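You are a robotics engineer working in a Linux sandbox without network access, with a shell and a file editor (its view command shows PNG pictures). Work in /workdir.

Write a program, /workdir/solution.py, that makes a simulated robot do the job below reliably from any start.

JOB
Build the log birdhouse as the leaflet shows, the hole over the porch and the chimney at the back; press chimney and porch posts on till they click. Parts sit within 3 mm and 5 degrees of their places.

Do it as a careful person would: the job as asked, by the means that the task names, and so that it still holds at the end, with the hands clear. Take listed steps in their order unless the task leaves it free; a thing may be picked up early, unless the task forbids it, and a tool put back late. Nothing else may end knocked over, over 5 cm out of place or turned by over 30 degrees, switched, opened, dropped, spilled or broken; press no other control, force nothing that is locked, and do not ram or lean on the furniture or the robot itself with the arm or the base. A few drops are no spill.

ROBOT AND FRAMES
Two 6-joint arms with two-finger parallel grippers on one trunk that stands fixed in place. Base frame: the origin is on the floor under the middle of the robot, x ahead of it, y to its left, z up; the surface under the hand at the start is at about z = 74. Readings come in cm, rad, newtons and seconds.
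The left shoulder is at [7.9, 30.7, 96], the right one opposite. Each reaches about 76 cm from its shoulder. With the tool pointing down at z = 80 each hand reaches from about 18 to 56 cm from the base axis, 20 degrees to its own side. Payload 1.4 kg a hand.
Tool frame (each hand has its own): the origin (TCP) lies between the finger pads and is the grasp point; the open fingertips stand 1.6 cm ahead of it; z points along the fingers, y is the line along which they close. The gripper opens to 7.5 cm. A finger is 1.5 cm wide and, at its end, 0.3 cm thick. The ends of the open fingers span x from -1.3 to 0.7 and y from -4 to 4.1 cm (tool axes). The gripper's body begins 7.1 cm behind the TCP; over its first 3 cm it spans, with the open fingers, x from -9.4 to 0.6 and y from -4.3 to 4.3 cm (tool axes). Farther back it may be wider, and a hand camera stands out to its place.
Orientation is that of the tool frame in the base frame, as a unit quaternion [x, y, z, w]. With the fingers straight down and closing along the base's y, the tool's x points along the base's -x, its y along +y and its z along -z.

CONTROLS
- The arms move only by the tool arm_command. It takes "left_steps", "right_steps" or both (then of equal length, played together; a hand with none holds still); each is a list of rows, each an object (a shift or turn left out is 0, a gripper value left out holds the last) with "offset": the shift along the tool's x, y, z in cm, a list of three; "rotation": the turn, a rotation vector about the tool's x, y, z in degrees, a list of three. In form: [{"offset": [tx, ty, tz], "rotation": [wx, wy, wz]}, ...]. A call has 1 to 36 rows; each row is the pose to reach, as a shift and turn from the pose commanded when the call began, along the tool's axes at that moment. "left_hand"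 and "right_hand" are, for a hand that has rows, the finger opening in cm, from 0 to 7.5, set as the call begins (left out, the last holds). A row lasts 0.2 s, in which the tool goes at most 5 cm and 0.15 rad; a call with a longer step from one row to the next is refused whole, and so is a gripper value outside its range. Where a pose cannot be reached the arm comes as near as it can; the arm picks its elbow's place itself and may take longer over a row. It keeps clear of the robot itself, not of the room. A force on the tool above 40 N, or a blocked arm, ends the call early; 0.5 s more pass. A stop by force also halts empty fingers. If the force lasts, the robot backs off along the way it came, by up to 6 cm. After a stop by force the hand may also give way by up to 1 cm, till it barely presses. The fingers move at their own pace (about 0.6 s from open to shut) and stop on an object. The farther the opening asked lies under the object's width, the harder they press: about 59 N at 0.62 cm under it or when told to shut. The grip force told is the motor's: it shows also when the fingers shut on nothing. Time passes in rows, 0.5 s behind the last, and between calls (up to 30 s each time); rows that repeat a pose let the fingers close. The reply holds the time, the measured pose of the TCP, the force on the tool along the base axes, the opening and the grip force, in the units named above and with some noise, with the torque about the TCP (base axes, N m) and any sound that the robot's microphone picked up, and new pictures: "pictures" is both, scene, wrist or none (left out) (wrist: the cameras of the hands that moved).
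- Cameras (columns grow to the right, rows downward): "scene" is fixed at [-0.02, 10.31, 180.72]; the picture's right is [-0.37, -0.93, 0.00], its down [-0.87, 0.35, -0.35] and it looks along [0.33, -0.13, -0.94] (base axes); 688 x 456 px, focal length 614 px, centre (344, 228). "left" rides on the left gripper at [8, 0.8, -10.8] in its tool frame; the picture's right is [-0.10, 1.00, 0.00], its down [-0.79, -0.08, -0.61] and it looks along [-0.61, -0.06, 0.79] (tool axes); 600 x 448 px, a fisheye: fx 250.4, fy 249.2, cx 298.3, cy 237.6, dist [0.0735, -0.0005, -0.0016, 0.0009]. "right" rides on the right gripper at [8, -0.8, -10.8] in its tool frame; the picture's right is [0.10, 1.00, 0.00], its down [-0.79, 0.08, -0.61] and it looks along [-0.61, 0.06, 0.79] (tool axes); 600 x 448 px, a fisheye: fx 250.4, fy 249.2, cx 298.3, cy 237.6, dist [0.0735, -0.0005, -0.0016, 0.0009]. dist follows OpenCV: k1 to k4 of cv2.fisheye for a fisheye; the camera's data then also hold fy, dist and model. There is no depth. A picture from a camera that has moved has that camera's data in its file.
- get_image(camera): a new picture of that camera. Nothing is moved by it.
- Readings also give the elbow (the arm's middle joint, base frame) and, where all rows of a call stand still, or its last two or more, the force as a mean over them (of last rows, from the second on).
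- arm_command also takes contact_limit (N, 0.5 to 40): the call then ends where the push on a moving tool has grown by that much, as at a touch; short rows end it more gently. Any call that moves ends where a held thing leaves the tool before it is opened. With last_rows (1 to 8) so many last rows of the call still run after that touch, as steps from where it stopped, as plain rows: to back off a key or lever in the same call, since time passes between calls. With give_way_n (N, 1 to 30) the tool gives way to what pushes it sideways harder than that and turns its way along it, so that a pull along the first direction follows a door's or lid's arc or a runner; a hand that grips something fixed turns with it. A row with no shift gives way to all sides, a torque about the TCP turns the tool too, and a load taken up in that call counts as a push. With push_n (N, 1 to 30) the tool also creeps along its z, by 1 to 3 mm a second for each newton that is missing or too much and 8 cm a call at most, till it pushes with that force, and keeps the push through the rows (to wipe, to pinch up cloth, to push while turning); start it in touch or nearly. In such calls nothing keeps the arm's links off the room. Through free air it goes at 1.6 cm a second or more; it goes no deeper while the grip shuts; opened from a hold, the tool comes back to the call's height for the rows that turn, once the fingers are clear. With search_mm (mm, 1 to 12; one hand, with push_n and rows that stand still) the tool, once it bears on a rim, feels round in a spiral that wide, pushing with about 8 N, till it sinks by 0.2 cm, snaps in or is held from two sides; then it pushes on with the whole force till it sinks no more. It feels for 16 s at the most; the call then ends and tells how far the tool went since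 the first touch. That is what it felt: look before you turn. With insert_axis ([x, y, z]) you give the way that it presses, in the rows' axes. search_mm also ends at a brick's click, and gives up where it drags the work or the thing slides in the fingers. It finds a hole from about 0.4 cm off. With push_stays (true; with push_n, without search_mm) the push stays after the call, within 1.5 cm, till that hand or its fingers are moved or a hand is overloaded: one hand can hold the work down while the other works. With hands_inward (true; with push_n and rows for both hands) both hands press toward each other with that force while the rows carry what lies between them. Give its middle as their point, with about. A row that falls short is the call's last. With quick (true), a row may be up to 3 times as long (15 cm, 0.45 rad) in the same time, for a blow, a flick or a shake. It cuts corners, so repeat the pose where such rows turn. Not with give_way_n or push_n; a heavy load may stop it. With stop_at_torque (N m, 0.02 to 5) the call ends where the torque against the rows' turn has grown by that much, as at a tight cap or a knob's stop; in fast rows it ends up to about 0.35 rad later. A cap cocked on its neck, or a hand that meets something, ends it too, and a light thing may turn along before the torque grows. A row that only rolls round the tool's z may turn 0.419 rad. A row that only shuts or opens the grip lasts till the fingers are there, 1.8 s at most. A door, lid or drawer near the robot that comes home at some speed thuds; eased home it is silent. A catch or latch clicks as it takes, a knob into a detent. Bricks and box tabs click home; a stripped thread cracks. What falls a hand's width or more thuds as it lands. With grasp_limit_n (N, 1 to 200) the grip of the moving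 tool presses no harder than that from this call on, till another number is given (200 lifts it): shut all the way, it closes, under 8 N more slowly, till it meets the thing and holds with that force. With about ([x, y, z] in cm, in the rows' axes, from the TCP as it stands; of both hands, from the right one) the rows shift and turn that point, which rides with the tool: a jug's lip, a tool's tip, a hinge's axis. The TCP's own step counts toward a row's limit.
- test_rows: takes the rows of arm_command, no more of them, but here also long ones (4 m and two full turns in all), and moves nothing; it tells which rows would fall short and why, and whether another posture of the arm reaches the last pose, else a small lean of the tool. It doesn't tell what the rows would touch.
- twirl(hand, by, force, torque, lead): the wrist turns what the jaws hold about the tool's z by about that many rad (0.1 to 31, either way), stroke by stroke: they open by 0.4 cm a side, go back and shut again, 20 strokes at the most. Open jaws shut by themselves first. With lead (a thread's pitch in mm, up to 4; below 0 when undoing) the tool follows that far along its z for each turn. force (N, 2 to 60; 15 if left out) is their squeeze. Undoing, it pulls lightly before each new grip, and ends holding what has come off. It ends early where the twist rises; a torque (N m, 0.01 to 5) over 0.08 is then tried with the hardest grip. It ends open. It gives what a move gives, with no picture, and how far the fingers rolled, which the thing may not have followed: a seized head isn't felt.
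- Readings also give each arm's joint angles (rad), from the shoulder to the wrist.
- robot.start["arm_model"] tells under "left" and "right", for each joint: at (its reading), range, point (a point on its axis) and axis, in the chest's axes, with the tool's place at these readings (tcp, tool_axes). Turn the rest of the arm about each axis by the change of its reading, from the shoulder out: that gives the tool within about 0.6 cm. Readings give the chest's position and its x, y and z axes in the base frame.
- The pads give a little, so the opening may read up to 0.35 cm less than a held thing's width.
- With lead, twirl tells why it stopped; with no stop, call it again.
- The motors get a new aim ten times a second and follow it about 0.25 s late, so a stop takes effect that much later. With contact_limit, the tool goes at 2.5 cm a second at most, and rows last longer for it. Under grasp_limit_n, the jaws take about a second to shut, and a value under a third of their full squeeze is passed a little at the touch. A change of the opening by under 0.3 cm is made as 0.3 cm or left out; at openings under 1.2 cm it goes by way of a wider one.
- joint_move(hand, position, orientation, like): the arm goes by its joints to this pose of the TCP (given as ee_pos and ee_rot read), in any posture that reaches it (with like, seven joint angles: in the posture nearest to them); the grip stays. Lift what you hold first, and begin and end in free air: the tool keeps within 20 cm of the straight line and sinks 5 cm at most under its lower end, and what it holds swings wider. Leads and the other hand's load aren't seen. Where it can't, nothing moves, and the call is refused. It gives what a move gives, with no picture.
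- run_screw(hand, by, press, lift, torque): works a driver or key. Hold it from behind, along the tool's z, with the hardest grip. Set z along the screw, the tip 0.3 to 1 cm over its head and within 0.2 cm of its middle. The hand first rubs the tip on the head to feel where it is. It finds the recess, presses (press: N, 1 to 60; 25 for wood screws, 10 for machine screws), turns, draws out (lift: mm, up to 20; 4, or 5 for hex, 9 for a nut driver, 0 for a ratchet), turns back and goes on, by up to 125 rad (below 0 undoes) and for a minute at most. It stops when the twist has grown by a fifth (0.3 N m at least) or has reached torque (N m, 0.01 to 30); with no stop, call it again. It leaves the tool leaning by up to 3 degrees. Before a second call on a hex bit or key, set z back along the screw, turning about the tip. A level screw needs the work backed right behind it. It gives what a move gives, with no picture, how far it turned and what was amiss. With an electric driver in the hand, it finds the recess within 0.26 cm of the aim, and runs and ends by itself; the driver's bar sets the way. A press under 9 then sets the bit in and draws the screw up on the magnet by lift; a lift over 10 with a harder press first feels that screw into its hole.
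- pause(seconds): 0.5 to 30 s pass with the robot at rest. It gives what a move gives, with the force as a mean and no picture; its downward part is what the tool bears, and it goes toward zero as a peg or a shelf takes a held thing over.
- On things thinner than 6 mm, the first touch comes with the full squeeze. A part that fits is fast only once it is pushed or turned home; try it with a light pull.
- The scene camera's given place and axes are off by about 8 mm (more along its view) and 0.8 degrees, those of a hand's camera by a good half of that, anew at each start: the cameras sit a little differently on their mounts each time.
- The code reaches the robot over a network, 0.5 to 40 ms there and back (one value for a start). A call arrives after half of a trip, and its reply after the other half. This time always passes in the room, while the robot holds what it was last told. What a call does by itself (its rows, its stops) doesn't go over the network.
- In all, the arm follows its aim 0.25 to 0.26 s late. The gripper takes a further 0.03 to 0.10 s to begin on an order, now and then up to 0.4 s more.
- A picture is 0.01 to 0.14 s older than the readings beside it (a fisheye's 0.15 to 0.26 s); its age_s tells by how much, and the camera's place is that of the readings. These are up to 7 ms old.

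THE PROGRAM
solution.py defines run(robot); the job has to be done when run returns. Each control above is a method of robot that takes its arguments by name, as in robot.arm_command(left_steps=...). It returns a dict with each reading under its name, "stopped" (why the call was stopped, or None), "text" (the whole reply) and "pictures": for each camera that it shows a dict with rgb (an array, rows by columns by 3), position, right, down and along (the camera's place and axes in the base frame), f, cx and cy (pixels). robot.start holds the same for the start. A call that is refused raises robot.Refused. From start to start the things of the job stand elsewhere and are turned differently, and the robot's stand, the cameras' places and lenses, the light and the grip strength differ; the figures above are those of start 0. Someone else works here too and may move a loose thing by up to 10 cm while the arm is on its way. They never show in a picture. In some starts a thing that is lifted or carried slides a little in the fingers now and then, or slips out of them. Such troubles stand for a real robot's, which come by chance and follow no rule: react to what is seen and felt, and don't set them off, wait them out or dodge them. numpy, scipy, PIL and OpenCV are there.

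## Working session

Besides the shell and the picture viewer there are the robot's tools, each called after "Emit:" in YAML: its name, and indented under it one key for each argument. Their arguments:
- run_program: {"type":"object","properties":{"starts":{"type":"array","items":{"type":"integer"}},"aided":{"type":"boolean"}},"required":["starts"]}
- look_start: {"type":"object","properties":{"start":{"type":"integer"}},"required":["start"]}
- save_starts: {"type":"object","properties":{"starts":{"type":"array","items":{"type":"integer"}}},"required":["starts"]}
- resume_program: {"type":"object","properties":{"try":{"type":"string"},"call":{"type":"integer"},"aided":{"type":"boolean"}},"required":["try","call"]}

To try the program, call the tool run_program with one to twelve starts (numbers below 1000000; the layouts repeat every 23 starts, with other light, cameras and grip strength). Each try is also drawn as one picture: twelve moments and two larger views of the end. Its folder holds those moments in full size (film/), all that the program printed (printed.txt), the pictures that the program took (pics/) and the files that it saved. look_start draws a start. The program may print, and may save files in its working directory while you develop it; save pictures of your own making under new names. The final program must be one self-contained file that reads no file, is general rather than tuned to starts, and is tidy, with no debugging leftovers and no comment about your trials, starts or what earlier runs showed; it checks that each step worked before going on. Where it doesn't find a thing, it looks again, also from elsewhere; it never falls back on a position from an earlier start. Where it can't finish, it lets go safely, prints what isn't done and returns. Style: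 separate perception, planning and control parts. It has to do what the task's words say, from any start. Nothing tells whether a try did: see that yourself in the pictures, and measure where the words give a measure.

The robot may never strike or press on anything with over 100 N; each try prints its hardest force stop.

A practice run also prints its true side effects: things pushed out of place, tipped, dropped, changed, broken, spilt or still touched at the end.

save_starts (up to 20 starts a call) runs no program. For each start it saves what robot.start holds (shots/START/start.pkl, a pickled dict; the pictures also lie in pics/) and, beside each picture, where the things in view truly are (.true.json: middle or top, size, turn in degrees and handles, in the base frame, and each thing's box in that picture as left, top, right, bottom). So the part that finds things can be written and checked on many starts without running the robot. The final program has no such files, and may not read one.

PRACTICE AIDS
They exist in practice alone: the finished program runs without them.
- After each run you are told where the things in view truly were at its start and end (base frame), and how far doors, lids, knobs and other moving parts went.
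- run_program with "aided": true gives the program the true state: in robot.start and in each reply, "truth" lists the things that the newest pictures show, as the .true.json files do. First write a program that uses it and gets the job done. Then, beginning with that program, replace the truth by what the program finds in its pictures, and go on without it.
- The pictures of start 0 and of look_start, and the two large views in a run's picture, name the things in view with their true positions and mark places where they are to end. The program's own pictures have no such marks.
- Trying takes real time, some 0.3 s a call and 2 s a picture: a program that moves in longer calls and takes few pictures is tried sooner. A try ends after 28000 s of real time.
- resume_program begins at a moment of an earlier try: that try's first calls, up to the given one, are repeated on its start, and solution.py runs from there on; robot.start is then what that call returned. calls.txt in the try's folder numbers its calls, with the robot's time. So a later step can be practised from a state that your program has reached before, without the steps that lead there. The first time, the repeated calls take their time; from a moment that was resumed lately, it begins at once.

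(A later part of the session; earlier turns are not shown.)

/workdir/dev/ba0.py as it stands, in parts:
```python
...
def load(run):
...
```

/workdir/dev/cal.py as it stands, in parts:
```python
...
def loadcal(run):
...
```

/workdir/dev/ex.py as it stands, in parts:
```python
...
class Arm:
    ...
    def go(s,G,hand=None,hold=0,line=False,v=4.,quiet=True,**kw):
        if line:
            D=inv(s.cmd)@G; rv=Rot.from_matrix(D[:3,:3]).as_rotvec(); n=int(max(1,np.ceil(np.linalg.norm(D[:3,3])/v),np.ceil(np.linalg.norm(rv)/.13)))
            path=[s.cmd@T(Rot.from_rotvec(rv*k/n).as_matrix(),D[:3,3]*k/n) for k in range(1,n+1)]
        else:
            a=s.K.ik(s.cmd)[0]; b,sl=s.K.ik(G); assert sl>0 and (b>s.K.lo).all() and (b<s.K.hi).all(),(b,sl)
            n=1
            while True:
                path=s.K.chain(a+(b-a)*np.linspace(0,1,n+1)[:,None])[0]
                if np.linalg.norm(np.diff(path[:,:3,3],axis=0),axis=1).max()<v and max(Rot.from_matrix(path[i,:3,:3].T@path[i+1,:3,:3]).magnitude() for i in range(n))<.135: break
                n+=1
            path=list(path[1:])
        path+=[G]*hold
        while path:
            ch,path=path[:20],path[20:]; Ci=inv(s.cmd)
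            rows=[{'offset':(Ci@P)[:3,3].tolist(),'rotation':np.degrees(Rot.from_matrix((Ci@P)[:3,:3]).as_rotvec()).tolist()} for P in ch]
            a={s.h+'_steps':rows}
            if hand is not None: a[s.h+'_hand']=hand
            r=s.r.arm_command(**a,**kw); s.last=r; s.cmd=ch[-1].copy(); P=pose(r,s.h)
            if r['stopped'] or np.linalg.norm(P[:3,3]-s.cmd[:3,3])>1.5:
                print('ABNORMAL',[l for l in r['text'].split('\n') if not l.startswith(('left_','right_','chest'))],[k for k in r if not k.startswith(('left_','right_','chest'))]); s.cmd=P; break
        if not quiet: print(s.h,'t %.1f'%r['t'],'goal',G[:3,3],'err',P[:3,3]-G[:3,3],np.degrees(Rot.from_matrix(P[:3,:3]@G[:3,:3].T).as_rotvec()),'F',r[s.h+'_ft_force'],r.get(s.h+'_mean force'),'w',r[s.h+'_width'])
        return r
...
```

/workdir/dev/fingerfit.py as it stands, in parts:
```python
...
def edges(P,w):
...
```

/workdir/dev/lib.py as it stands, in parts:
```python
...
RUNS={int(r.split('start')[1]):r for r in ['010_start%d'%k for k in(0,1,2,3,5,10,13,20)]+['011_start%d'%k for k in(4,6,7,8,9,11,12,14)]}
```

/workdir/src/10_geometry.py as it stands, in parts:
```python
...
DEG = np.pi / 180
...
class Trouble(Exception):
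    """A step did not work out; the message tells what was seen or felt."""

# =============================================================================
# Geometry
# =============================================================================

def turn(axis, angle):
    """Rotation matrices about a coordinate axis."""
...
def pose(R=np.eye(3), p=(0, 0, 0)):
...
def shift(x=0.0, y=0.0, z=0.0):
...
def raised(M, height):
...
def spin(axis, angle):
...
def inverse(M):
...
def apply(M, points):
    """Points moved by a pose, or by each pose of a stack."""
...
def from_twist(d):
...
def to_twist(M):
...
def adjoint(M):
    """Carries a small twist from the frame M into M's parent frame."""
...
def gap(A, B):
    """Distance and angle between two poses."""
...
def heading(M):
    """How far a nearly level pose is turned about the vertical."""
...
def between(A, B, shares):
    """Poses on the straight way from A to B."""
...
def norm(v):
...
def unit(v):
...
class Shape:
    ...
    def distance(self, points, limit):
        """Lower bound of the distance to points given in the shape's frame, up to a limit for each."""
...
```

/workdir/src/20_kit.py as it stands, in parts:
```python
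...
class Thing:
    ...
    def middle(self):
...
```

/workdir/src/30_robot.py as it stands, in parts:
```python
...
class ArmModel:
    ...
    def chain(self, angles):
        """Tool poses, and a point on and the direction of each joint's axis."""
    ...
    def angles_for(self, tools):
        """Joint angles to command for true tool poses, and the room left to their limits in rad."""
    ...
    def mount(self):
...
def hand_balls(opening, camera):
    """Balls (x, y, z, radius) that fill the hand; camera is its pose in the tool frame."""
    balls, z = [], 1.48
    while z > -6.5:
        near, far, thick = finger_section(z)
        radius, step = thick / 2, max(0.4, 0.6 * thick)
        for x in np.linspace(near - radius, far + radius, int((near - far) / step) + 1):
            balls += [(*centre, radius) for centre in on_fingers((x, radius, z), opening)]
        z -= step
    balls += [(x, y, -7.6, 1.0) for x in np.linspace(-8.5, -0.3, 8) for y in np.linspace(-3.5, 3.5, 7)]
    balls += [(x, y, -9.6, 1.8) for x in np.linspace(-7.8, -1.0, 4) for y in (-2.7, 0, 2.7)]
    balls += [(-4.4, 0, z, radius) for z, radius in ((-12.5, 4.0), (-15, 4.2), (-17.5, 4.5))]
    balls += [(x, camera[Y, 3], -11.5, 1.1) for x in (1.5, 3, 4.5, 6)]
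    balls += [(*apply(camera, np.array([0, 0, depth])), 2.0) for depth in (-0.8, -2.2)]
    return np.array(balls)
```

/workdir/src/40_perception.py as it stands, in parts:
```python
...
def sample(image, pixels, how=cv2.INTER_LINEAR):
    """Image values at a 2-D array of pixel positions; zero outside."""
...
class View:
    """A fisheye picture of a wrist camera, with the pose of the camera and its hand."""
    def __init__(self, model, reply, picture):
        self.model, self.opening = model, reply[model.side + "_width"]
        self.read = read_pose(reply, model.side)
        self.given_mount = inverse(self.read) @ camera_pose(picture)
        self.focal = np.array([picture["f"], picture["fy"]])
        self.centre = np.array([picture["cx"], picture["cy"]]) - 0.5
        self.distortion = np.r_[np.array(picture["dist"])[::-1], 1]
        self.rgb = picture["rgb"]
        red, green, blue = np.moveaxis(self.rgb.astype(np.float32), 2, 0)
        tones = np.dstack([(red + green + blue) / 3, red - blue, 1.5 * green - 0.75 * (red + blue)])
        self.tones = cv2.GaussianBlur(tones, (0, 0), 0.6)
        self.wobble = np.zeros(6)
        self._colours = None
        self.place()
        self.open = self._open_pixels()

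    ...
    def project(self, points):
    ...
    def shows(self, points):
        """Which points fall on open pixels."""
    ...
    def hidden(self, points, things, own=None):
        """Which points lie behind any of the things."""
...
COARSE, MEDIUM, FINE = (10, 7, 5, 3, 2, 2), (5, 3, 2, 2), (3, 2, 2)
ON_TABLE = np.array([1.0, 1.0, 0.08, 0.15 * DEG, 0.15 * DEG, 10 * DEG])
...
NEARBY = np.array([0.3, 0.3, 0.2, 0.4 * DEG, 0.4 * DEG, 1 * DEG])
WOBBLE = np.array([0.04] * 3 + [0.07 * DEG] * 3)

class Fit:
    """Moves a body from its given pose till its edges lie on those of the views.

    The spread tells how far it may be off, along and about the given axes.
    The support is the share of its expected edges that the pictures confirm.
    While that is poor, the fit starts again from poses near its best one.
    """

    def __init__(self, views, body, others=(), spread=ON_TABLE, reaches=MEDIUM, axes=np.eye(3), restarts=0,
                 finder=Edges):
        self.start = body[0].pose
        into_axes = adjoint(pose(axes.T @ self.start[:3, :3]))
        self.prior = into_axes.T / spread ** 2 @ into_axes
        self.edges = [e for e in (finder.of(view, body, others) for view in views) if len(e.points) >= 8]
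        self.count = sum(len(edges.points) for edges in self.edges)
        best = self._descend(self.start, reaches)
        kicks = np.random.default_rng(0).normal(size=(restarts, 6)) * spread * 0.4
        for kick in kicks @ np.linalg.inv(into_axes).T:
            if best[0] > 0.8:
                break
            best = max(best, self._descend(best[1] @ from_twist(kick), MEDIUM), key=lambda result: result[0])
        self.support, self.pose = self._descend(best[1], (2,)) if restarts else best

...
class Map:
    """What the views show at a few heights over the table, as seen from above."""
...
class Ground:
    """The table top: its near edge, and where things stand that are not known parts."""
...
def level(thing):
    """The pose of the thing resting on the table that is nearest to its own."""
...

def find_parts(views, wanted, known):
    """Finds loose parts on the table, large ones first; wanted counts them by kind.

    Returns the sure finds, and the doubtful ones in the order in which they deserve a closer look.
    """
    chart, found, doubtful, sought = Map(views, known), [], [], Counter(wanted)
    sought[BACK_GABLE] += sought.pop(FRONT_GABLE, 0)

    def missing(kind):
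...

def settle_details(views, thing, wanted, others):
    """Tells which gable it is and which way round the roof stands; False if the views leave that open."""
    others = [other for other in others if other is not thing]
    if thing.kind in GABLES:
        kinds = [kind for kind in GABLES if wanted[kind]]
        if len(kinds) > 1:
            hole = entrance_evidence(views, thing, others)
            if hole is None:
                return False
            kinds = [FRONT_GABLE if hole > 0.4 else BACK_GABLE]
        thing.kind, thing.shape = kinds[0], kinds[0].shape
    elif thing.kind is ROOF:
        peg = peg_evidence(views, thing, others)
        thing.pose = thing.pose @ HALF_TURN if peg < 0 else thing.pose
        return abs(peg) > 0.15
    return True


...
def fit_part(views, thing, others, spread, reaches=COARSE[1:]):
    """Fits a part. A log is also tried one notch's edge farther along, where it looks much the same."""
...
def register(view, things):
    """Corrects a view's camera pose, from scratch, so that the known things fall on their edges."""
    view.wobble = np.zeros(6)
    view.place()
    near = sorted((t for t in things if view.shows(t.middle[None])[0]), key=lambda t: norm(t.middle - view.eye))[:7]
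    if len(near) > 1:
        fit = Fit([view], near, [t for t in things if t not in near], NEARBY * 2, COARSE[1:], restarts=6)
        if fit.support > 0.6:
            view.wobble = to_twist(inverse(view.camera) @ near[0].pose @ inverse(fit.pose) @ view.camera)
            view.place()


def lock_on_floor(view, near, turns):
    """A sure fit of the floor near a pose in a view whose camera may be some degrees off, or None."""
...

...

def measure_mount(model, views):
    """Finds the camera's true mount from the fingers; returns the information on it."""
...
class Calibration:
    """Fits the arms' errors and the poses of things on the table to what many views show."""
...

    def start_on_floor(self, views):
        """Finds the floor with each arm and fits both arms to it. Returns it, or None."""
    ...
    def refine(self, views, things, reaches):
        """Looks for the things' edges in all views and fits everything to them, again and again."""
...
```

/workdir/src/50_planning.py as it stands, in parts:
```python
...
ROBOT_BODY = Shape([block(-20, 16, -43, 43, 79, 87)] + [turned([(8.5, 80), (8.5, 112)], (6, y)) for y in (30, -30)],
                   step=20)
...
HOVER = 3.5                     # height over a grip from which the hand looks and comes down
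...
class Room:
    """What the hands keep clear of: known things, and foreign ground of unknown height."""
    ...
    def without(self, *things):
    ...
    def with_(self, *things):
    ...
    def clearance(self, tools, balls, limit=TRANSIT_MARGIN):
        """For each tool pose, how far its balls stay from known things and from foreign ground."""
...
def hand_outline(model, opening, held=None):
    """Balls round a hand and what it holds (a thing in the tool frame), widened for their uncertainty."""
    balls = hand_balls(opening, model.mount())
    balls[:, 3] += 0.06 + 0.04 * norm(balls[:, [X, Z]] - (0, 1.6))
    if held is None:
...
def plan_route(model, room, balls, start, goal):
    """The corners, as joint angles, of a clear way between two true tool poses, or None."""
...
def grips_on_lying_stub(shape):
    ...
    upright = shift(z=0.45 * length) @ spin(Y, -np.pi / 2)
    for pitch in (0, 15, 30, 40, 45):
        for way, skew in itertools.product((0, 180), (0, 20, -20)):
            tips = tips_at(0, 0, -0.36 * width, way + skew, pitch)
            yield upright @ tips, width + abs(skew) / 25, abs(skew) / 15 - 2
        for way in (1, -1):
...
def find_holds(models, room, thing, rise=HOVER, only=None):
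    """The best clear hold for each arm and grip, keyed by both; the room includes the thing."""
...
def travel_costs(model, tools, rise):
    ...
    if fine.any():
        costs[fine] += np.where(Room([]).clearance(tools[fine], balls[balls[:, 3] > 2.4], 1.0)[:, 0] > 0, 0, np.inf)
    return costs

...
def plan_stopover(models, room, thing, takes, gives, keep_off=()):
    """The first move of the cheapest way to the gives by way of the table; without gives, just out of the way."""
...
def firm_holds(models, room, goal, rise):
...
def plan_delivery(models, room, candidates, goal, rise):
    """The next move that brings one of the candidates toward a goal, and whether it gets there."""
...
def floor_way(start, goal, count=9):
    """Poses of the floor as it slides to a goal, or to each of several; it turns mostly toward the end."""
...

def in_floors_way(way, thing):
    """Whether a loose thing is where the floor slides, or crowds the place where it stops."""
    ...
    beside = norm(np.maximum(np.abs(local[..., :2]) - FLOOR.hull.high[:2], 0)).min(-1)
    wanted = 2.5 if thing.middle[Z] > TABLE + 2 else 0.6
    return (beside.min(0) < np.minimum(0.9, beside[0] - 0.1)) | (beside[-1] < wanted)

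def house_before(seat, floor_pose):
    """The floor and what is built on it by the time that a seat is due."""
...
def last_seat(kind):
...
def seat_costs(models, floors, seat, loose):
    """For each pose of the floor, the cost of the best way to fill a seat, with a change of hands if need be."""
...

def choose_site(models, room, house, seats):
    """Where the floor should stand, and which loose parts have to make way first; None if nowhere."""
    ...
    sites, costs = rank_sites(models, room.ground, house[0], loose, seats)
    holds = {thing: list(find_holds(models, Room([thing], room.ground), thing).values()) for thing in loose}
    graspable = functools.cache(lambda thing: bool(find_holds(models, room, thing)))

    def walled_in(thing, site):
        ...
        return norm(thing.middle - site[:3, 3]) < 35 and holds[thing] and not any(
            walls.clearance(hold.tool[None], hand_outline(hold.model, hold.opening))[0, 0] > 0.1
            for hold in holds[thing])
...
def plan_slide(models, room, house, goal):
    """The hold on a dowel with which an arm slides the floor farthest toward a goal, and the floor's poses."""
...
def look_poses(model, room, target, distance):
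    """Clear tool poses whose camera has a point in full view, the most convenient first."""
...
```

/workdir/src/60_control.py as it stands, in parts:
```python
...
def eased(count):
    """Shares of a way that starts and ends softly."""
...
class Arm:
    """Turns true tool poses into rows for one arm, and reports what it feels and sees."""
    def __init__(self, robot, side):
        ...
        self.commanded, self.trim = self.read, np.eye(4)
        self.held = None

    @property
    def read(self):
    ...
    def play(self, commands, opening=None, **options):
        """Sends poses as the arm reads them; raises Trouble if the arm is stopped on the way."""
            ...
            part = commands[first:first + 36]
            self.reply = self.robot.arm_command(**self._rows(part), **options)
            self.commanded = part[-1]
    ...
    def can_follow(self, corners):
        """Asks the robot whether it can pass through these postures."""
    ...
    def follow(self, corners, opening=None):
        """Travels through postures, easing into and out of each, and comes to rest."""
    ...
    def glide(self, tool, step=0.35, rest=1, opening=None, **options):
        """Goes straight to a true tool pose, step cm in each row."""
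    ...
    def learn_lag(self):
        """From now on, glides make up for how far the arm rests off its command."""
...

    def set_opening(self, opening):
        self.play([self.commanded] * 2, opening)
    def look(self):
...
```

```bash
cd /workdir && python3 - <<'E'
s=open('src/50_planning.py').read()
s=s.replace("0.06 + 0.04 * norm(balls[:, [X, Z]] - (0, 1.6))","0.06 + 0.025 * norm(balls[:, [X, Z]] - (0, 1.6))")
s=s.replace('''    for pitch in (0, 15, 30, 40, 45):
        for way, skew in itertools.product((0, 180), (0, 20, -20)):''','''    for pitch in (0, 20, 35, 44, 49):
        for way, skew in itertools.product((0, 180), (0, 18, -18, 35, -35)):''')
s=s.replace("width + abs(skew) / 25, abs(skew) / 15 - 2","width + 0.8 * abs(skew // 17), (skew / 20) ** 2 - 2" ).replace("width + 0.8 * abs(skew // 17)","width + abs(skew) / 22")
s=s.replace('''    holds = {thing: list(find_holds(models, Room([thing], room.ground), thing).values()) for thing in loose}
''','''    holds = {}
    for thing in loose:
        later = [other for other in loose if PARTS.index(other.kind) > max(PARTS.index(thing.kind), len(LOGS) - 1)]
        holds[thing] = list(find_holds(models, Room([thing] + later, room.ground), thing).values())
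''').replace("hand_outline(hold.model, hold.opening))[0, 0] > 0.1","hand_outline(hold.model, hold.opening))[0, 0] > 0.9")
open('src/50_planning.py','w').write(s)
s=open('src/30_robot.py').read()
s=s.replace("np.array([0, 0, depth])), 2.0) for","np.array([0, 0, depth])), 1.9) for")
open('src/30_robot.py','w').write(s)
E
(./py dry.py 5 0 > /tmp/o1 2>&1 & ./py dry.py 1 20 > /tmp/o2 2>&1; wait; cat /tmp/o1 /tmp/o2 | tail -n 30)
```

```text
5 [36. -8.] -82 [12.  1.  9.] clr slidel17 l1 l0 r0 r0 l1 l1 r0 r1 l1 l0 r0 r0 l1 rl0 l1 l1 rr1 ll1 FAIL FAIL
0 [ 40. -10.] 145 [ 8.  0. 10.] slider17 l1 l0 r0 r0 l1 r1 r0 r1 l1 r2 r0 lr0 r1 ll0 l1 ll1 r1 l4 l1 ll1
1 [40. -2.] -72 [ 8.  0. 10.] clr slidel17 l0 l0 r0 r0 l0 l0 r0 r0 l0 l0 r0 r0 l1 l0 l1 l1 rr1 lr1 lr1 lr1
20 [44. -2.] -77 [ 7.  0. 10.] slider17 l1 l0 r0 r1 l1 l0 r0 r1 l1 l1 r0 r1 l1 rr1 l1 l1 rr1 lr1 l3 lr1
```

```bash
cd /workdir && python3 - <<'E'
s=open('src/50_planning.py').read()
s=s.replace('''        costs[fine] += np.where(Room([]).clearance(tools[fine], balls[balls[:, 3] > 2.4], 1.0)[:, 0] > 0, 0, np.inf)
''','''        bulk = balls[balls[:, 3] > 2.15]
        clear = ROBOT_BODY.distance(apply(tools[fine], bulk[:, :3]).reshape(-1, 3), 10).reshape(-1, len(bulk)) - bulk[:, 3]
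        costs[fine] += np.where(clear.min(1) > 1.5, np.maximum(4 - clear.min(1), 0), np.inf)
''')
open('src/50_planning.py','w').write(s)
E
cat > /tmp/t.py <<'E'
from cal import *
d,models,views,things=loadcal(RUNS[5]); M=list(models.values()); g=Ground(views,things)
b=hand_outline(M[0],2.); print(b[b[:,3]>2.15])
F=pose(turn(Z,-82*DEG),(36,-8,74))
for seat in SEATS[-2:]:
    H=firm_holds(M,Room(house_before(seat,F),g),seat.on(F),3); print([(m.side,int(i),round(h.cost,1)) for (m,i),h in H.items()], seat_costs(M,F[None],seat,[]))
E
./py /tmp/t.py; ./py dry.py 5
```

```text
[[ -7.8   -2.7   -9.6    2.2 ]
 [ -7.8    0.    -9.6    2.2 ]
 [ -7.8    2.7   -9.6    2.2 ]
 [ -5.53  -2.7   -9.6    2.17]
 [ -5.53   0.    -9.6    2.17]
 [ -5.53   2.7   -9.6    2.17]
 [ -3.27  -2.7   -9.6    2.15]
 [ -3.27   0.    -9.6    2.15]
 [ -3.27   2.7   -9.6    2.15]
 [ -4.4    0.   -12.5    4.43]
 [ -4.4    0.   -15.     4.69]
 [ -4.4    0.   -17.5    5.05]
 [  7.94   0.66 -11.18   2.34]
 [  8.79   0.75 -12.29   2.37]]
[] [inf]
[] [inf]
5 [40. -4.] -46 [15.  2. 12.] clr clr slider17 l0 l0 r0 r0 l1 l1 r0 r1 l0 l0 r0 r0 l1 rl1 l1 l1 rr1 lr0 l1 rr1
```

```bash
cd /workdir && python3 - <<'E'
s=open('src/50_planning.py').read()
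s=s.replace("bulk = balls[balls[:, 3] > 2.15]","bulk = balls[balls[:, 3] > 2.3]")
open('src/50_planning.py','w').write(s)
s=open('src/40_perception.py').read()
s=s.replace('''    The spread tells how far it may be off, along and about the given axes.
''','''    The spread tells how far it may be off, along and about the axes of a frame.
''').replace('''reaches=MEDIUM, axes=np.eye(3), restarts=0,
                 finder=Edges):''','''reaches=MEDIUM, frame=None, restarts=0,
                 finder=Edges):''').replace('''        into_axes = adjoint(pose(axes.T @ self.start[:3, :3]))
''','''        into_axes = adjoint(inverse(pose(p=self.start[:3, 3]) if frame is None else frame) @ self.start)
''')
s=s.replace('''    if len(near) > 1:
        fit = Fit([view], near, [t for t in things if t not in near], NEARBY * 2, COARSE[1:], restarts=6)
        if fit.support > 0.6:
            view.wobble = to_twist(inverse(view.camera) @ near[0].pose @ inverse(fit.pose) @ view.camera)
            view.place()
''','''    if len(near) < 2:
        return False
    fit = Fit([view], near, [t for t in things if t not in near], NEARBY * 2, COARSE[1:], restarts=6)
    if fit.support > 0.6:
        view.wobble = to_twist(inverse(view.camera) @ near[0].pose @ inverse(fit.pose) @ view.camera)
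        view.place()
    return fit.support > 0.6
''').replace('''so that the known things fall on their edges."""''','''by the known things; tells whether that worked."""''')
s=s.replace('''WOBBLE = np.array(''','''IN_HAND = np.array([0.25, 0.05, 0.25, 0.7 * DEG, 2 * DEG, 0.7 * DEG])
WOBBLE = np.array(''')
s=s.replace('''def lock_on_floor(''','''def has_gone(view, thing, others):
    """Whether a view clearly shows bare table where a thing was."""
    probes = apply(thing.pose, thing.kind.hull.points)
    probes = probes + 0.3 * (probes.mean(0) - probes)
    shown = probes[view.shows(probes)]
    shown = shown[~view.hidden(shown, others)]
    if norm(thing.middle - view.eye) > 35 or len(shown) < 0.6 * len(probes):
        return False
    return sample(view.colours, view.project(shown)[None])[0, :, SOLID].mean() < 0.3


def sight_part(view, thing, others):
    """Fits a loose part in a close view. A small part may also lie the other way round."""
    spread, guesses = NEARBY * (2, 2, 0.8, 1, 1, 4), [thing]
    if thing.kind in (CHIMNEY, POST):
        about_middle = pose(p=thing.middle)
        guesses.append(thing.at(about_middle @ HALF_TURN @ inverse(about_middle) @ thing.pose))
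    return max((fit_part([view], guess, others, spread, COARSE) for guess in guesses), key=lambda fit: fit.support)


def sight_held(view, held):
    """Fits the part in the hand; if it has slid, starts from several poses that the pads allow."""
    pads = view.tool @ shift(z=0.8)
    best = Fit([view], [held.at(view.tool @ held.pose)], (), IN_HAND, COARSE, pads, restarts=4)
    for x, z, tilt in sorted(itertools.product((0, 0.8, -0.8), (0, 0.5), (0, 8, -8, 18, -18)), key=norm)[1:]:
        if best.support > 0.7:
            break
        start = pads @ shift(x, 0, z) @ spin(Y, tilt * DEG) @ shift(z=-0.8) @ held.pose
        fit = Fit([view], [held.at(start)], (), IN_HAND * 2, COARSE, pads, restarts=2)
        best = fit if fit.support > best.support + 0.05 else best
    return best


def lock_on_floor(''')
open('src/40_perception.py','w').write(s)
s=open('src/60_control.py').read()
s=s.replace('''    def set_opening(''','''    def settle(self, tool, tolerance=0.05):
        """Glides to a pose and nudges the soft joints till they are there."""
        self.glide(tool)
        for _ in range(5):
            miss = to_twist(inverse(self.tool) @ tool)
            if norm((tool[:3, 3] - self.tool[:3, 3]) * (1, 1, 0.5)) < tolerance and norm(miss[3:]) < 0.4 * DEG:
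                break
            self.trim = self.trim @ from_twist(miss)
            self.glide(tool, rest=0)

    def set_opening(''')
s=s.replace('''        self.held = None
''','''        self.held, self.parked = None, False
''')
open('src/60_control.py','w').write(s)
E
cat > src/70_job.py <<'E'
# =============================================================================
# The job
# =============================================================================

# The left hand's poses for looking over the table: x, y, z, yaw, pitch, lean. The right hand mirrors them.
SURVEY = [(36, 12, 96, -25, -2, 0), (43, 9, 94, -35, 8, 0), (28, 9, 93, -40, -15, 0), (40, 6, 94, -50, 25, 0),
          (43, 12, 95, 15, 0, -12), (40, 18, 95, -80, 12, -2), (38, 22, 96, -25, 8, 25), (47, 25, 94, -5, 3, 0),
          (30, 26, 92, 0, -20, 0), (41, 40, 95, -10, -5, 0), (41, 37, 96, -70, -10, 0)]
PARK = (27, 37, 100, 0, 0, 0)


def mirrored(model, x, y, z, yaw, pitch, lean):
    return aim((x, y * model.outward, z), yaw * model.outward, pitch, lean * model.outward)


class Builder:
    """Keeps track of the house and the loose parts, and builds seat by seat."""

    def __init__(self, robot):
        arms = [Arm(robot, side) for side in SIDES]
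        self.arms, self.models = {arm.model: arm for arm in arms}, [arm.model for arm in arms]
        self.start_views = [View(arm.model, robot.start, robot.start["pictures"][arm.side]) for arm in arms]
        self.house, self.loose, self.ground = [], [], None
        self.todo, self.sited = list(SEATS), False

    @property
    def room(self):
        return Room(self.house + self.loose, self.ground)

    @property
    def floor(self):
        return self.house[0]

    @property
    def missing(self):
        at_hand = self.loose + [arm.held for arm in self.arms.values() if arm.held]
        return Counter(seat.kind for seat in self.todo) - Counter(thing.kind for thing in at_hand)

    def move_house(self, floor_pose):
        change = floor_pose @ inverse(self.floor.pose)
        for thing in self.house:
            thing.pose = change @ thing.pose

    # ---- Getting about ------------------------------------------------------

    def try_travel(self, arm, tool, opening=None):
        """Takes one hand to a pose by a clear way, with the other one parked; False if there is none."""
        for other in self.arms.values():
            if other is not arm:
                self.park(other)
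        return self._travel(arm, tool, opening)

    def _travel(self, arm, tool, opening):
        balls = hand_outline(arm.model, max(arm.opening, opening or 0), arm.held)
        route = plan_route(arm.model, self.room, balls, arm.tool, tool)
        if route is None or not arm.can_follow(route):
            return False
        arm.parked = False
        arm.follow(route, opening)
        return True

    def travel(self, arm, tool, opening=None):
        if not self.try_travel(arm, tool, opening):
            raise Trouble(f"the {arm.side} hand has no clear way")

    def park(self, arm, opening=None):
        if not arm.parked and not self._travel(arm, mirrored(arm.model, *PARK), opening):
            raise Trouble(f"the {arm.side} hand has no clear way back")
        arm.parked = True

    # ---- Looking ------------------------------------------------------------

    def survey(self, offset=0.0):
        """Views of the whole table from both hands."""
        views = []
        for model, arm in self.arms.items():
            for row in SURVEY:
                tools = raised(shift(offset, offset) @ mirrored(model, *row), np.array([0.0, 4.0, 8.0]))
                clear = Room(self.room.things).clearance(tools, hand_outline(model, WIDEST))[:, 0] > 1.5
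                tools = tools[clear & (model.angles_for(tools)[1] > 0)]
                if len(tools) and self.try_travel(arm, tools[0], WIDEST):
                    views.append(arm.look())
        return views

    def look_at(self, place, distance=24, count=2):
        """Views of a place from different directions, by the arm that is better placed."""
        for model in sorted(self.models, key=lambda m: norm(place - m.base) + 8 * self.arms[m].parked):
            arm, views, tools = self.arms[model], [], look_poses(model, self.room, place, distance)
            for tool in tools[:60]:
                eye = (tool @ model.mount())[:3, 3]
                fresh = all(unit(eye - place) @ unit(view.eye - place) < 0.88 for view in views)
                if fresh and len(views) < count and self.try_travel(arm, tool, WIDEST):
                    views.append(arm.look())
            if views:
                return views
        return []

    def get_bearings(self):
        """Calibrates both arms on the kit and finds all its parts."""
        information = []
        for view in self.start_views:
            self.park(self.arms[view.model], opening=2.5)
            information.append(measure_mount(view.model, [view, self.arms[view.model].look()]))
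        measured = [model.errors.copy() for model in self.models]
        for offset in (0.0, -2.0, 2.0):
            for model, errors in zip(self.models, measured):
                model.errors = errors.copy()
            views = self.survey(offset)
            floor = Calibration(self.models, information).run(views)
            if floor:
                self.house = [floor]
                self.search(views)
                return
        raise Trouble("the birdhouse floor was not found")

    def search(self, views, leads=()):
        """Finds the parts that are not accounted for, looking closer wherever there is a sign of one."""
        leads, visited, first = list(leads), [], self.ground is None
        for _ in range(10):
            doubtful = []
            if views:
                found, doubtful = find_parts(views, self.missing, self.room.things)
                self.loose += found
                ground = Ground(views, self.room.things)
                self.ground = ground if first else self.ground
            if not self.missing:
                return
            places = leads + (likely_places(ground, doubtful, self.missing, self.room.things) if views else [])
            places = [place for place in places if all(norm(place - other) > 7 for other in visited)]
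            if not places:
                return
            visited.append(places[0])
            views = views + self.look_at(places[0], 28 if self.missing[ROOF] else 22)

    def check_surroundings(self, view, but=None):
        """Notices loose parts that are no longer where they were."""
        things = self.room.things
        for thing in self.loose:
            if thing is not but and has_gone(view, thing, [other for other in things if other is not thing]):
                self.lose(thing)

    def lose(self, thing):
        self.loose.remove(thing)
        raise Lost(f"a {thing.kind.name} is not where it was", thing.middle)

    def sight_house(self, view, others=()):
        """The floor's pose as this view shows it."""
        fit = Fit([view], self.house, self.loose + list(others), NEARBY * (2, 2, 1, 1, 1, 2), COARSE, restarts=6)
        if fit.support < 0.5:
            raise HouseMoved("the house does not look as expected")
        self.move_house(level(self.floor.at(fit.pose)))
        return fit.pose

    def find_house(self):
        """Looks for the house from afar, after it has been moved."""
        for distance in (30, 36):
            for view in self.look_at(self.floor.pose[:3, 3] + (0, 0, 3), distance):
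                fit = refind_house(view, self.house, self.loose)
                if fit:
                    return self.move_house(level(self.floor.at(fit.pose)))
        raise Trouble("the house is not found again")

    # ---- Handling parts -----------------------------------------------------

    def grasp(self, arm, tool, width):
        """Comes down on a grip from above and shuts the fingers."""
        arm.glide(raised(tool, 1.8), step=0.6)
        arm.learn_lag()
        arm.glide(raised(tool, 0.6))
        arm.learn_lag()
        arm.glide(tool)
        arm.set_opening(0)
        return arm.opening > 0.55 * min(width, 2.0) and arm.opening < width + 0.35

    def pick(self, thing, hold):
        """Looks at a loose part once more, then takes it up."""
        arm = self.arms[hold.model]
        self.travel(arm, raised(hold.tool, HOVER), hold.opening)
        view = arm.look()
        self.check_surroundings(view, but=thing)
        fit = sight_part(view, hold.thing, self.room.without(thing).things)
        if fit.support < 0.5:
            self.lose(thing)
        thing.pose = level(thing.at(fit.pose))
        distance, angle = gap(fit.pose, hold.thing.pose)
        if distance > 1.0 or angle > 8 * DEG:
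            raise Changed(f"the {thing.kind.name} lies otherwise than planned for")
        tool = fit.pose @ hold.grip
        if not self.grasp(arm, tool, hold.width):
            arm.set_opening(hold.opening)
            arm.glide(raised(tool, HOVER), step=1)
            self.lose(thing)
        self.loose.remove(thing)
        arm.held = thing.at(inverse(hold.grip))
        arm.glide(raised(tool, HOVER), step=0.8)
        return arm

    def set_down(self, arm, hold):
        """Puts the held part on the table and sees where it has come to lie."""
        self.travel(arm, raised(hold.tool, HOVER))
        arm.glide(raised(hold.tool, 1.0), step=0.6)
        arm.learn_lag()
        arm.glide(raised(hold.tool, -0.05))
        arm.set_opening(hold.opening)
        arm.held = None
        arm.glide(raised(hold.tool, HOVER), step=0.8)
        fit = sight_part(arm.look(), hold.thing, self.room.things)
        if fit.support < 0.6:
            raise Lost(f"the {hold.thing.kind.name} did not stay where it was put", hold.thing.middle)
        self.loose.append(hold.thing.at(level(hold.thing.at(fit.pose))))

    def carry_out(self, move):
        self.set_down(self.pick(move.thing, move.take), move.give)

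    # ---- Bringing the floor within reach --------------------------------------

    def prepare_site(self):
        """Slides the floor to where the arms reach all the seats, once what is in the way has been put aside."""
        for _ in range(6):
            choice = choose_site(self.models, self.room, self.house, self.todo)
            if choice is None:
                raise Trouble("there is no place where the arms reach all round the house")
            site, movers = choice
            swept = [self.floor.at(where) for where in floor_way(self.floor.pose, site)]
            for thing in movers:
                room = self.room.with_(*house_before(last_seat(thing.kind), site))
                move = plan_stopover(self.models, room, thing, find_holds(self.models, self.room, thing), {}, swept)
                if move:
                    self.carry_out(move)
            if gap(site, self.floor.pose)[0] < 0.01 and gap(site, self.floor.pose)[1] < 0.01:
                self.sited = True
                return
            way = floor_way(self.floor.pose, site)
            if not any(in_floors_way(way, thing, spare=0.3) for thing in self.loose):
                self.slide_floor(site)
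        raise Trouble("the floor could not be brought within reach")

    def slide_floor(self, site):
        hold, way = plan_slide(self.models, self.room, self.house, site)
        if hold is None:
            raise Trouble("no hand gets at a dowel of the floor")
        arm, rise = self.arms[hold.model], TABLE + DOWEL_TOP + 1.5 - hold.tool[Z, 3] + 1.5
        self.travel(arm, raised(hold.tool, rise), hold.opening)
        view = arm.look()
        self.check_surroundings(view)
        seen = self.sight_house(view)
        tools = floor_way(self.floor.pose, way[-1], 2) @ hold.grip
        gripped = self.grasp(arm, seen @ hold.grip, hold.width)
        if gripped:
            arm.slide(floor_way(self.floor.pose, way[-1], 30) @ inverse(self.floor.pose) @ raised(seen, 0.05) @ hold.grip)
            self.move_house(level(self.floor.at(arm.tool @ inverse(hold.grip))))
        arm.set_opening(hold.opening)
        arm.glide(raised(arm.tool, rise), step=0.8)
        self.sight_house(arm.look())

    # ---- Building -----------------------------------------------------------

    def fill(self, seat):
        """Makes the next move toward filling a seat."""
        candidates = [thing for thing in self.loose if thing.kind is seat.kind]
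        if not candidates:
            raise Trouble(f"no {seat.kind.name} is found")
        goal, rise = seat.on(self.floor.pose), seat.entry + 2.2
        move, final = plan_delivery(self.models, self.room, candidates, goal, rise)
        if final:
            self.insert(self.pick(move.thing, move.take), seat, move.give)
        elif move:
            self.carry_out(move)
        else:
            raise Trouble(f"there is no way to bring a {seat.kind.name} to its place")

    def take_aim(self, arm, place):
        """The tool pose that seats the held part, from one picture of both the part and the house."""
        view = arm.look()
        held = sight_held(view, arm.held)
        if held.support < 0.45:
            raise Trouble(f"the {arm.held.kind.name} is not seen in the hand")
        arm.held.pose = inverse(view.tool) @ held.pose
        return self.sight_house(view, [arm.held.at(held.pose)]) @ place @ inverse(arm.held.pose)

    def insert(self, arm, seat, hold):
        """Lowers the held part onto its dowels or peg, lets go and checks that it sits."""
        place = inverse(self.floor.pose) @ hold.thing.pose
        tool = hold.tool
        self.travel(arm, raised(tool, seat.entry + 2.2))
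        arm.glide(raised(tool, seat.entry + 1.5))
        arm.learn_lag()
        for _ in range(4):
            for height in (1.0, 0.6, 0.6):
                tool, before = self.take_aim(arm, place), tool
                if height < 1 and gap(tool, before)[0] < 0.25:
                    break
                arm.settle(raised(tool, seat.entry + height), 0.1)
            arm.settle(raised(tool, seat.entry + 0.3))
            arm.glide(raised(tool, seat.entry - 0.7), step=0.2)
            if arm.tool[Z, 3] < tool[Z, 3] + seat.entry - 0.3:
                break
            arm.glide(raised(tool, seat.entry + 1.0))
        else:
            raise Trouble(f"the {seat.kind.name} does not go on")
        arm.glide(raised(tool, -0.15), step=0.6)
        if seat.clicks:
            arm.press_down()
        arm.set_opening(hold.opening)
        arm.held = None
        self.house.append(seat.on(self.floor.pose))
        self.todo.remove(seat)
        arm.glide(raised(tool, seat.entry + 2.2), step=1.0)
        self.sight_house(arm.look())

    def step(self):
        if self.missing:
            self.search([])
        if not self.sited:
            self.prepare_site()
        self.fill(self.todo[0])

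    def build(self):
        self.get_bearings()
        while self.todo:
            self.step()
        for arm in self.arms.values():
            self.park(arm)


def run(robot):
    Builder(robot).build()
E
python3 - <<'E'
s=open('/workdir/src/10_geometry.py').read()
s=s.replace('''

# =============================================================================
# Geometry''','''

class Changed(Trouble):
    """Things are otherwise than planned for, but known."""


class Lost(Trouble):
    """A part is no longer where it was."""

    def __init__(self, message, place):
        super().__init__(message)
        self.place = place


class HouseMoved(Trouble):
    """The house has to be found again."""


# =============================================================================
# Geometry''')
open('/workdir/src/10_geometry.py','w').write(s)
s=open('/workdir/src/40_perception.py').read()
s=s.replace('''    def start_on_floor(self, views):''','''    def run(self, views):
        """Calibrates on the floor, then on the logs too. Returns the floor, or None if the views disagree."""
        floor = self.start_on_floor(views)
        if floor is None:
            return None
        things = [floor] + find_parts(views, Counter({kind: kind.count for kind in LOGS}), [floor])[0]
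        if np.mean([register(view, things) for view in views]) < 0.65:
            return None
        self.refine(views, things, (3, 3, 2, 2))
        return floor

    def start_on_floor(self, views):''')
s=s.replace('''def settle_details(''','''def likely_places(ground, doubtful, wanted, known):
    """Where to look for parts that are wanted: at doubtful finds, and at unexplained patches of about their size."""
    areas = [np.prod(np.sort(kind.shape.high - kind.shape.low)[1:]) for kind in wanted]
    patches = [place for area, place in ground.blobs if 0.25 * min(areas) < area < 3 * max(areas)]
    places = [(2 * thing.support, thing.middle) for thing in doubtful if thing.support > 0.38]
    places += [(1.0, place) for place in patches]
    middles = np.array([thing.middle for thing in known])
    places.sort(key=lambda lead: norm(middles - lead[1]).min() / 25 - lead[0])
    return [place for _, place in places if abs(place[Y]) < 58 and place[X] < 76]


def settle_details(''')
s=s.replace('''def measure_mount(''','''def refind_house(view, house, others):
    """A sure fit of the house in a view, when it may have been shifted and turned a good way; or None."""
    near = house[0].pose
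    chart = Map([view], others, near[:2, 3] - 22, near[:2, 3] + 22, heights=(PLATE - 0.3,))
    where = next(chart.candidates(FLOOR, pose()))[1]
    where = min((where @ rest for rest in FLOOR.rests[0]), key=lambda start: gap(start, near)[1])
    nearer = unit((view.eye - where[:3, 3]) * (1, 1, 0))
    for start in [near] + [pose(p=step * nearer) @ where for step in (0, 1.5, 3)]:
        body = [thing.at(start @ inverse(near) @ thing.pose) for thing in house]
        fit = Fit([view], body, others, ON_TABLE * (2, 2, 2, 2, 2, 1), (20, 14) + COARSE, restarts=12)
        if fit.support > 0.62:
            return fit
    return None


def measure_mount(''')
open('/workdir/src/40_perception.py','w').write(s)
s=open('/workdir/src/50_planning.py').read()
s=s.replace('''def in_floors_way(way, thing):''','''def in_floors_way(way, thing, spare=0.9):''').replace('''    wanted = 2.5 if thing.middle[Z] > TABLE + 2 else 0.6
    return (beside.min(0) < np.minimum(0.9, beside[0] - 0.1)) | (beside[-1] < wanted)''','''    wanted = 2.5 * spare if thing.middle[Z] > TABLE + 2 else 0.0
    return (beside.min(0) < np.minimum(spare, beside[0] - 0.1)) | (beside[-1] < wanted)''')
open('/workdir/src/50_planning.py','w').write(s)
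s=open('/workdir/src/60_control.py').read()
s=s.replace('''    def set_opening(''','''    def slide(self, tools):
        """Moves through true tool poses, easing in and out, about 3 cm a second."""
        way = self.model.chain(self.model.angles_for(tools)[0])[0] @ self.trim
        distance, angle = gap(way[:-1], way[1:])
        places = eased(int((distance.sum() + 15 * angle.sum()) / 0.6) + 3) * (len(way) - 1.001)
        self.play([between(way[int(p)], way[int(p) + 1], [p % 1])[0] for p in places])

    def press_down(self):
        self.play([self.commanded] * 8, push_n=25, search_mm=3, insert_axis=(-self.commanded[Z, :3]).tolist())

    def set_opening(''')
open('/workdir/src/60_control.py','w').write(s)
E
cat > dev/hooks.py <<'E'


# ---------------- development hooks (not part of the final program) ----------------
import pickle, time, traceback, os, sys
np.set_printoptions(precision=2, suppress=True, linewidth=200)
_LOG = open('log.txt', 'w'); _S = dict(calls=0, t=0.0, views=0, truth={})
def _log(*a): print(f"[{_S['calls']} {_S['t']:.0f}s]", *a, file=_LOG, flush=True)
_SHARED = {k.name: k for k in PARTS + [FLOOR]}; _SHARED.update({k.name + '.shape': k.shape for k in PARTS + [FLOOR]}); _SHARED.update({f'seat{i}': s for i, s in enumerate(SEATS)})
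class _P(pickle.Pickler):
    def persistent_id(self, o):
        if isinstance(o, _Robot): return 'robot'
        if isinstance(o, (Kind, Shape, Seat)): return next((n for n, v in _SHARED.items() if v is o), None)
class _U(pickle.Unpickler):
    def find_class(self, m, n): return globals()[n] if n in globals() and not m.startswith('numpy') else super().find_class(m, n)
    def persistent_load(self, n): return _S.get('robot') if n == 'robot' else _SHARED[n]
def _dump(o, name):
    import types; m = sys.modules.setdefault(__name__, types.ModuleType(__name__)); m.__dict__.update({k: v for k, v in globals().items() if isinstance(v, type)})
    with open(name, 'wb') as f: _P(f).dump(o)
class _Robot:
    def __init__(self, r): self.r, self.start, self.Refused = r, r.start, r.Refused
    def __getattr__(self, name):
        def call(**k):
            _S['calls'] += 1
            out = getattr(self.r, name)(**k); _S['t'] = out.get('t', _S['t'])
            if name == 'arm_command':
                side = 'left' if 'left_steps' in k else 'right'
                extra = [l for l in out['text'].split('\n') if not l.startswith(('left', 'right', 't:', 'chest', 'time'))]
                opts = {a: b for a, b in k.items() if not a.endswith('_steps')}
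                if out['stopped'] or opts or extra: _log('   cmd', side, len(k[side + '_steps']), opts, 'w', out[side + '_width'], 'F', out[side + '_ft_force'], out['stopped'] or '', ' | '.join(extra)[:400])
            return out
        return call
def _wrap(cls, name, before=None, after=None):
    f = getattr(cls, name)
    def g(self, *a, **k):
        if before: before(self, *a, **k)
        r = f(self, *a, **k)
        if after: after(self, r, *a, **k)
        return r
    setattr(cls, name, g)
def _wrapf(name, after):
    f = globals()[name]
    def g(*a, **k):
        t = time.process_time(); r = f(*a, **k); after(r, time.process_time() - t, *a, **k); return r
    globals()[name] = g
def _tw(A, B): return np.r_[B[:3, 3] - A[:3, 3], Rotation.from_matrix(B[:3, :3] @ A[:3, :3].T).as_rotvec() / DEG]
def _look(arm, v):
    _S['views'] += 1; b = _S.get('b'); s = {k: x for k, x in v.__dict__.items() if k not in ('tones', '_colours', 'rgb', 'open')}
    _dump(dict(view=s, held=arm.held, house=b.house, loose=b.loose), f"v{_S['calls']:04d}.pkl"); _log('   look', arm.side, v.tool[:3, 3])
_wrap(Arm, 'look', after=_look)
def _moved(arm, r, tool, *a, **k):
    if not _S.get('in'): _log('     glide miss', _tw(tool, arm.tool), 'F', arm.reply[arm.side + '_ft_force'])
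_wrap(Arm, 'glide', after=_moved)
def _s0(arm, *a): _S['in'] = _S['calls']
def _s1(arm, r, tool, *a): n = _S['calls'] - _S.pop('in'); _log('     settle', n, _tw(tool, arm.tool))
_wrap(Arm, 'settle', _s0, _s1)
_wrapf('sight_part', lambda f, t, v, th, o: _log(f'   part {th.kind.name} sup {f.support:.2f}/{f.count}', _tw(th.pose, f.pose), f'{t:.1f}s'))
_wrapf('sight_held', lambda f, t, v, h: _log(f'   held sup {f.support:.2f}/{f.count}', to_twist(inverse(v.tool) @ f.pose @ inverse(h.pose)) * np.r_[1, 1, 1, [1 / DEG] * 3], f'{t:.1f}s'))
_wrapf('sight_house', lambda f, t, v, h, *a: _log(f'   house sup {f.support:.2f}/{f.count}', _tw(h[0].pose, f.pose), f'{t:.1f}s')) if 'sight_house' in globals() else 0
_wrapf('find_parts', lambda r, t, v, w, k: _log('  find', len(v), 'views', {k.name: n for k, n in w.items()} if len(w) < 4 else len(w), 'found', len(r[0]), 'doubt', [(x.kind.name, x.middle[:2].round().tolist(), round(float(x.support), 2)) for x in r[1][:3]], f'{t:.1f}s'))
_wrapf('choose_site', lambda r, t, m, room, h, s: _log('  site', h[0].pose[:2, 3], round(heading(h[0].pose) / DEG), '->', r and (r[0][:2, 3], round(heading(r[0]) / DEG), [x.kind.name for x in r[1]]), f'{t:.1f}s'))
def _hold(h): return f"{h.model.side} {h.thing.middle[:2].round(1)} pitch {np.degrees(np.arcsin(-h.tool[2, 0])):.0f} w{h.width:.1f}/{h.opening:.1f} c{h.cost:.1f}"
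_wrap(Builder, 'pick', lambda b, t, h: _log(' pick', t.kind.name, _hold(h)))
_wrap(Builder, 'set_down', lambda b, a, h: _log(' set_down', _hold(h)))
_wrap(Builder, 'insert', lambda b, a, s, h: _log(' insert', SEATS.index(s), _hold(h)))
_wrap(Builder, 'look_at', lambda b, p, *a, **k: _log(' look_at', p, a))
_wrap(Builder, 'slide_floor', lambda b, s: _log(' slide'))
def _ckpt(b):
    _log('STEP', 20 - len(b.todo)); _dump((b, _S['calls']), f"ck{_S['calls']:04d}.pkl")
_wrap(Builder, 'step', _ckpt)
_init = Trouble.__init__
def _trouble(self, *a): Exception.__init__(self, *a); _log('TROUBLE', type(self).__name__, *a)
Trouble.__init__ = _trouble
_binit = Builder.__init__
def _builder(self, robot):
    if RESUME:
        b, _S['calls'] = _U(open(RESUME, 'rb')).load(); self.__dict__.update(b.__dict__)
    else: _binit(self, robot)
    _S['b'] = self
Builder.__init__ = _builder
_bear = Builder.get_bearings
Builder.get_bearings = lambda self: None if RESUME else _bear(self)
_run = run
def run(robot):
    _S['robot'] = _Robot(robot)
    try: _run(_S['robot'])
    except Exception:
        _log(traceback.format_exc()); print(traceback.format_exc()[-600:])
    b = _S['b']; _log('END todo', len(b.todo)); print('todo', len(b.todo), 'calls', _S['calls'], 'cpu', round(time.process_time()))
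E
cat > build <<'E'
#!/bin/bash
# build [final | dev [checkpoint]]
cd /workdir; cat src/[0-9]*.py > solution.py
if [ "$1" != final ]; then printf '\nRESUME = %s\n' "$( [ -n "$2" ] && echo "'/workdir/runs/$2'" || echo None)" >> solution.py; cat dev/hooks.py >> solution.py; fi
python3 -c "import ast;ast.parse(open('solution.py').read())"
E
chmod +x build; python3 - <<'E'
s=open('/workdir/src/70_job.py').read()
s=s.replace('''        fit = Fit([view], self.house, self.loose + list(others), NEARBY * (2, 2, 1, 1, 1, 2), COARSE, restarts=6)
''','''        fit = sight_house(view, self.house, self.loose + list(others))
''').replace("def sight_house(self","def locate_house(self").replace("self.sight_house(","self.locate_house(")
s=s.replace("        tools = floor_way(self.floor.pose, way[-1], 2) @ hold.grip\n","")
open('/workdir/src/70_job.py','w').write(s)
s=open('/workdir/src/40_perception.py').read()
s=s.replace('''def lock_on_floor(''','''def sight_house(view, house, others):
    return Fit([view], house, others, NEARBY * (2, 2, 1, 1, 1, 2), COARSE, restarts=6)


def lock_on_floor(''')
open('/workdir/src/40_perception.py','w').write(s)
E
./build dev; tail -c 300 src/10_geometry.py | cat -A | tail -n 3; cd /tmp && python3 -c "
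exec(open('/workdir/solution.py').read())"
```

```text
        return hidden$
$
$
```

Emit:
run_program:
  starts: [1,2]
  aided: true

```text
start 1: the program ran to its end; ended at 637 s after 471 calls; force stops 0; side effects: cabin log0b is still touched; picture: runs/018_start1/film.png
truly, at the start (base frame, cm): birdhouse floor middle [52.0, -2.3, 79.4], turned -96.0 degrees; long plain log middle [35.5, 0.8, 75.0], turned -108.0 degrees; long plain log middle [56.8, 11.8, 75.0], turned 0.0 degrees; short plain log middle [37.8, -16.3, 75.0], turned -10.0 degrees; short plain log middle [38.0, -21.5, 75.0], turned 0.0 degrees; long plain log middle [36.7, 11.1, 75.0], turned 1.0 degrees; long plain log middle [57.5, 15.5, 75.0], turned 0.0 degrees; short green log middle [38.5, -26.7, 75.0], turned -11.0 degrees; short green log middle [52.8, -37.9, 75.0], turned 2.0 degrees; long green log middle [38.2, 16.6, 75.0], turned 12.0 degrees; long green log middle [59.7, 29.3, 75.0], turned -8.0 degrees; short plain log middle [36.3, -32.2, 75.0], turned 7.0 degrees; short plain log middle [37.4, -39.5, 75.0], turned 28.0 degrees; long plain log middle [38.4, 23.7, 75.0], turned -6.0 degrees; long plain log middle [57.1, 22.8, 75.0], turned 1.0 degrees; gable with a hole middle [41.7, 31.2, 77.7], turned -4.0 degrees
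truly, at the end (base frame, cm): birdhouse floor middle [44.5, -3.6, 79.4], turned -76.0 degrees; long plain log middle [42.8, -4.2, 76.6], turned -76.0 degrees; long plain log middle [51.1, -2.8, 85.5], turned -76.0 degrees; short plain log middle [45.5, 2.2, 81.6], turned 15.0 degrees; short plain log middle [48.2, -8.4, 77.6], turned 15.0 degrees; long plain log middle [36.7, 11.1, 75.0], turned 1.0 degrees; long plain log middle [50.9, -2.0, 78.6], turned -76.0 degrees; short green log middle [45.6, 2.2, 79.6], turned 15.0 degrees; short green log middle [48.2, -8.4, 79.6], turned 14.0 degrees; long green log middle [42.8, -4.2, 80.6], turned -76.0 degrees; long green log middle [50.9, -2.1, 80.6], turned -76.0 degrees; short plain log middle [45.5, 2.2, 77.6], turned 15.0 degrees; short plain log middle [48.2, -8.4, 81.6], turned 14.0 degrees; long plain log middle [42.9, -4.1, 78.6], turned -76.0 degrees; long plain log middle [51.0, -2.0, 76.6], turned -76.0 degrees; gable with a hole middle [41.7, 31.2, 77.7], turned -4.0 degrees
^^^^^^^^^^^^^^^^^^^^^^^^^^^^^
  File "solution.py", line 2232, in g
    r = f(self, *a, **k)
  File "solution.py", line 2157, in insert
    tool, before = self.take_aim(arm, place), tool
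                   ~~~~~~~~~~~~~^^^^^^^^^^^^
  File "solution.py", line 2146, in take_aim
    return self.locate_house(view, [arm.held.at(held.pose)]) @ place @ inverse(arm.held.pose)
           ~~~~~~~~~~~~~~~~~^^^^^^^^^^^^^^^^^^^^^^^^^^^^^^^^
  File "solution.py", line 2018, in locate_house
    raise HouseMoved("the house does not look as expected")
<run_path>.HouseMoved: the house does not look as expected

todo 8 calls 471 cpu 61

start 2: the program ran to its end; ended at 785 s after 523 calls; force stops 0; side effects: none; picture: runs/018_start2/film.png
truly, at the start (base frame, cm): birdhouse floor middle [46.9, -12.0, 79.4], turned -89.0 degrees; long plain log middle [30.0, -0.3, 75.0], turned -91.0 degrees; long plain log middle [55.4, 0.8, 75.0], turned -6.0 degrees; short plain log middle [37.2, -24.9, 75.0], turned -177.0 degrees; short plain log middle [31.0, -29.2, 75.0], turned 2.0 degrees; long plain log middle [23.4, -0.6, 75.0], turned -91.0 degrees; long plain log middle [51.6, 6.0, 75.0], turned -1.0 degrees; short green log middle [33.5, -34.9, 75.0], turned 11.0 degrees; short green log middle [32.9, -53.3, 75.0], turned 14.0 degrees; long green log middle [31.8, 10.4, 75.0], turned 0.0 degrees; long green log middle [58.7, 17.2, 75.0], turned 8.0 degrees; short plain log middle [35.3, -41.4, 75.0], turned -12.0 degrees; short plain log middle [34.5, -47.7, 75.0], turned -1.0 degrees; long plain log middle [32.6, 14.6, 75.0], turned 2.0 degrees; long plain log middle [57.0, 11.1, 75.0], turned -11.0 degrees; gable with a hole middle [38.4, 20.4, 77.7], turned 5.0 degrees
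truly, at the end (base frame, cm): birdhouse floor middle [45.6, -8.4, 79.4], turned -71.0 degrees; long plain log middle [51.8, -6.3, 76.6], turned -70.0 degrees; long plain log middle [43.8, -9.0, 76.6], turned -71.0 degrees; short plain log middle [49.6, -12.8, 77.6], turned -161.0 degrees; short plain log middle [46.0, -2.4, 81.6], turned 19.0 degrees; long plain log middle [43.9, -9.0, 78.6], turned -71.0 degrees; long plain log middle [51.9, -6.2, 82.6], turned -71.0 degrees; short green log middle [49.6, -12.8, 79.6], turned 19.0 degrees; short green log middle [46.0, -2.4, 79.6], turned 19.0 degrees; long green log middle [43.8, -8.9, 80.6], turned 109.0 degrees; long green log middle [51.7, -6.2, 80.6], turned -71.0 degrees; short plain log middle [46.0, -2.5, 77.6], turned 19.0 degrees; short plain log middle [49.7, -12.8, 81.6], turned 19.0 degrees; long plain log middle [32.6, 14.6, 75.0], turned 2.0 degrees; long plain log middle [51.8, -6.3, 78.6], turned -71.0 degrees; gable with a hole middle [38.4, 20.4, 77.7], turned 5.0 degrees
on.py", line 2183, in step
    self.fill(self.todo[0])
    ~~~~~~~~~^^^^^^^^^^^^^^
  File "solution.py", line 2133, in fill
    self.insert(self.pick(move.thing, move.take), seat, move.give)
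    ~~~~~~~~~~~^^^^^^^^^^^^^^^^^^^^^^^^^^^^^^^^^^^^^^^^^^^^^^^^^^^
  File "solution.py", line 2232, in g
    r = f(self, *a, **k)
  File "solution.py", line 2176, in insert
    self.locate_house(arm.look())
    ~~~~~~~~~~~~~~~~~^^^^^^^^^^^^
  File "solution.py", line 2018, in locate_house
    raise HouseMoved("the house does not look as expected")
<run_path>.HouseMoved: the house does not look as expected

todo 7 calls 523 cpu 103
```

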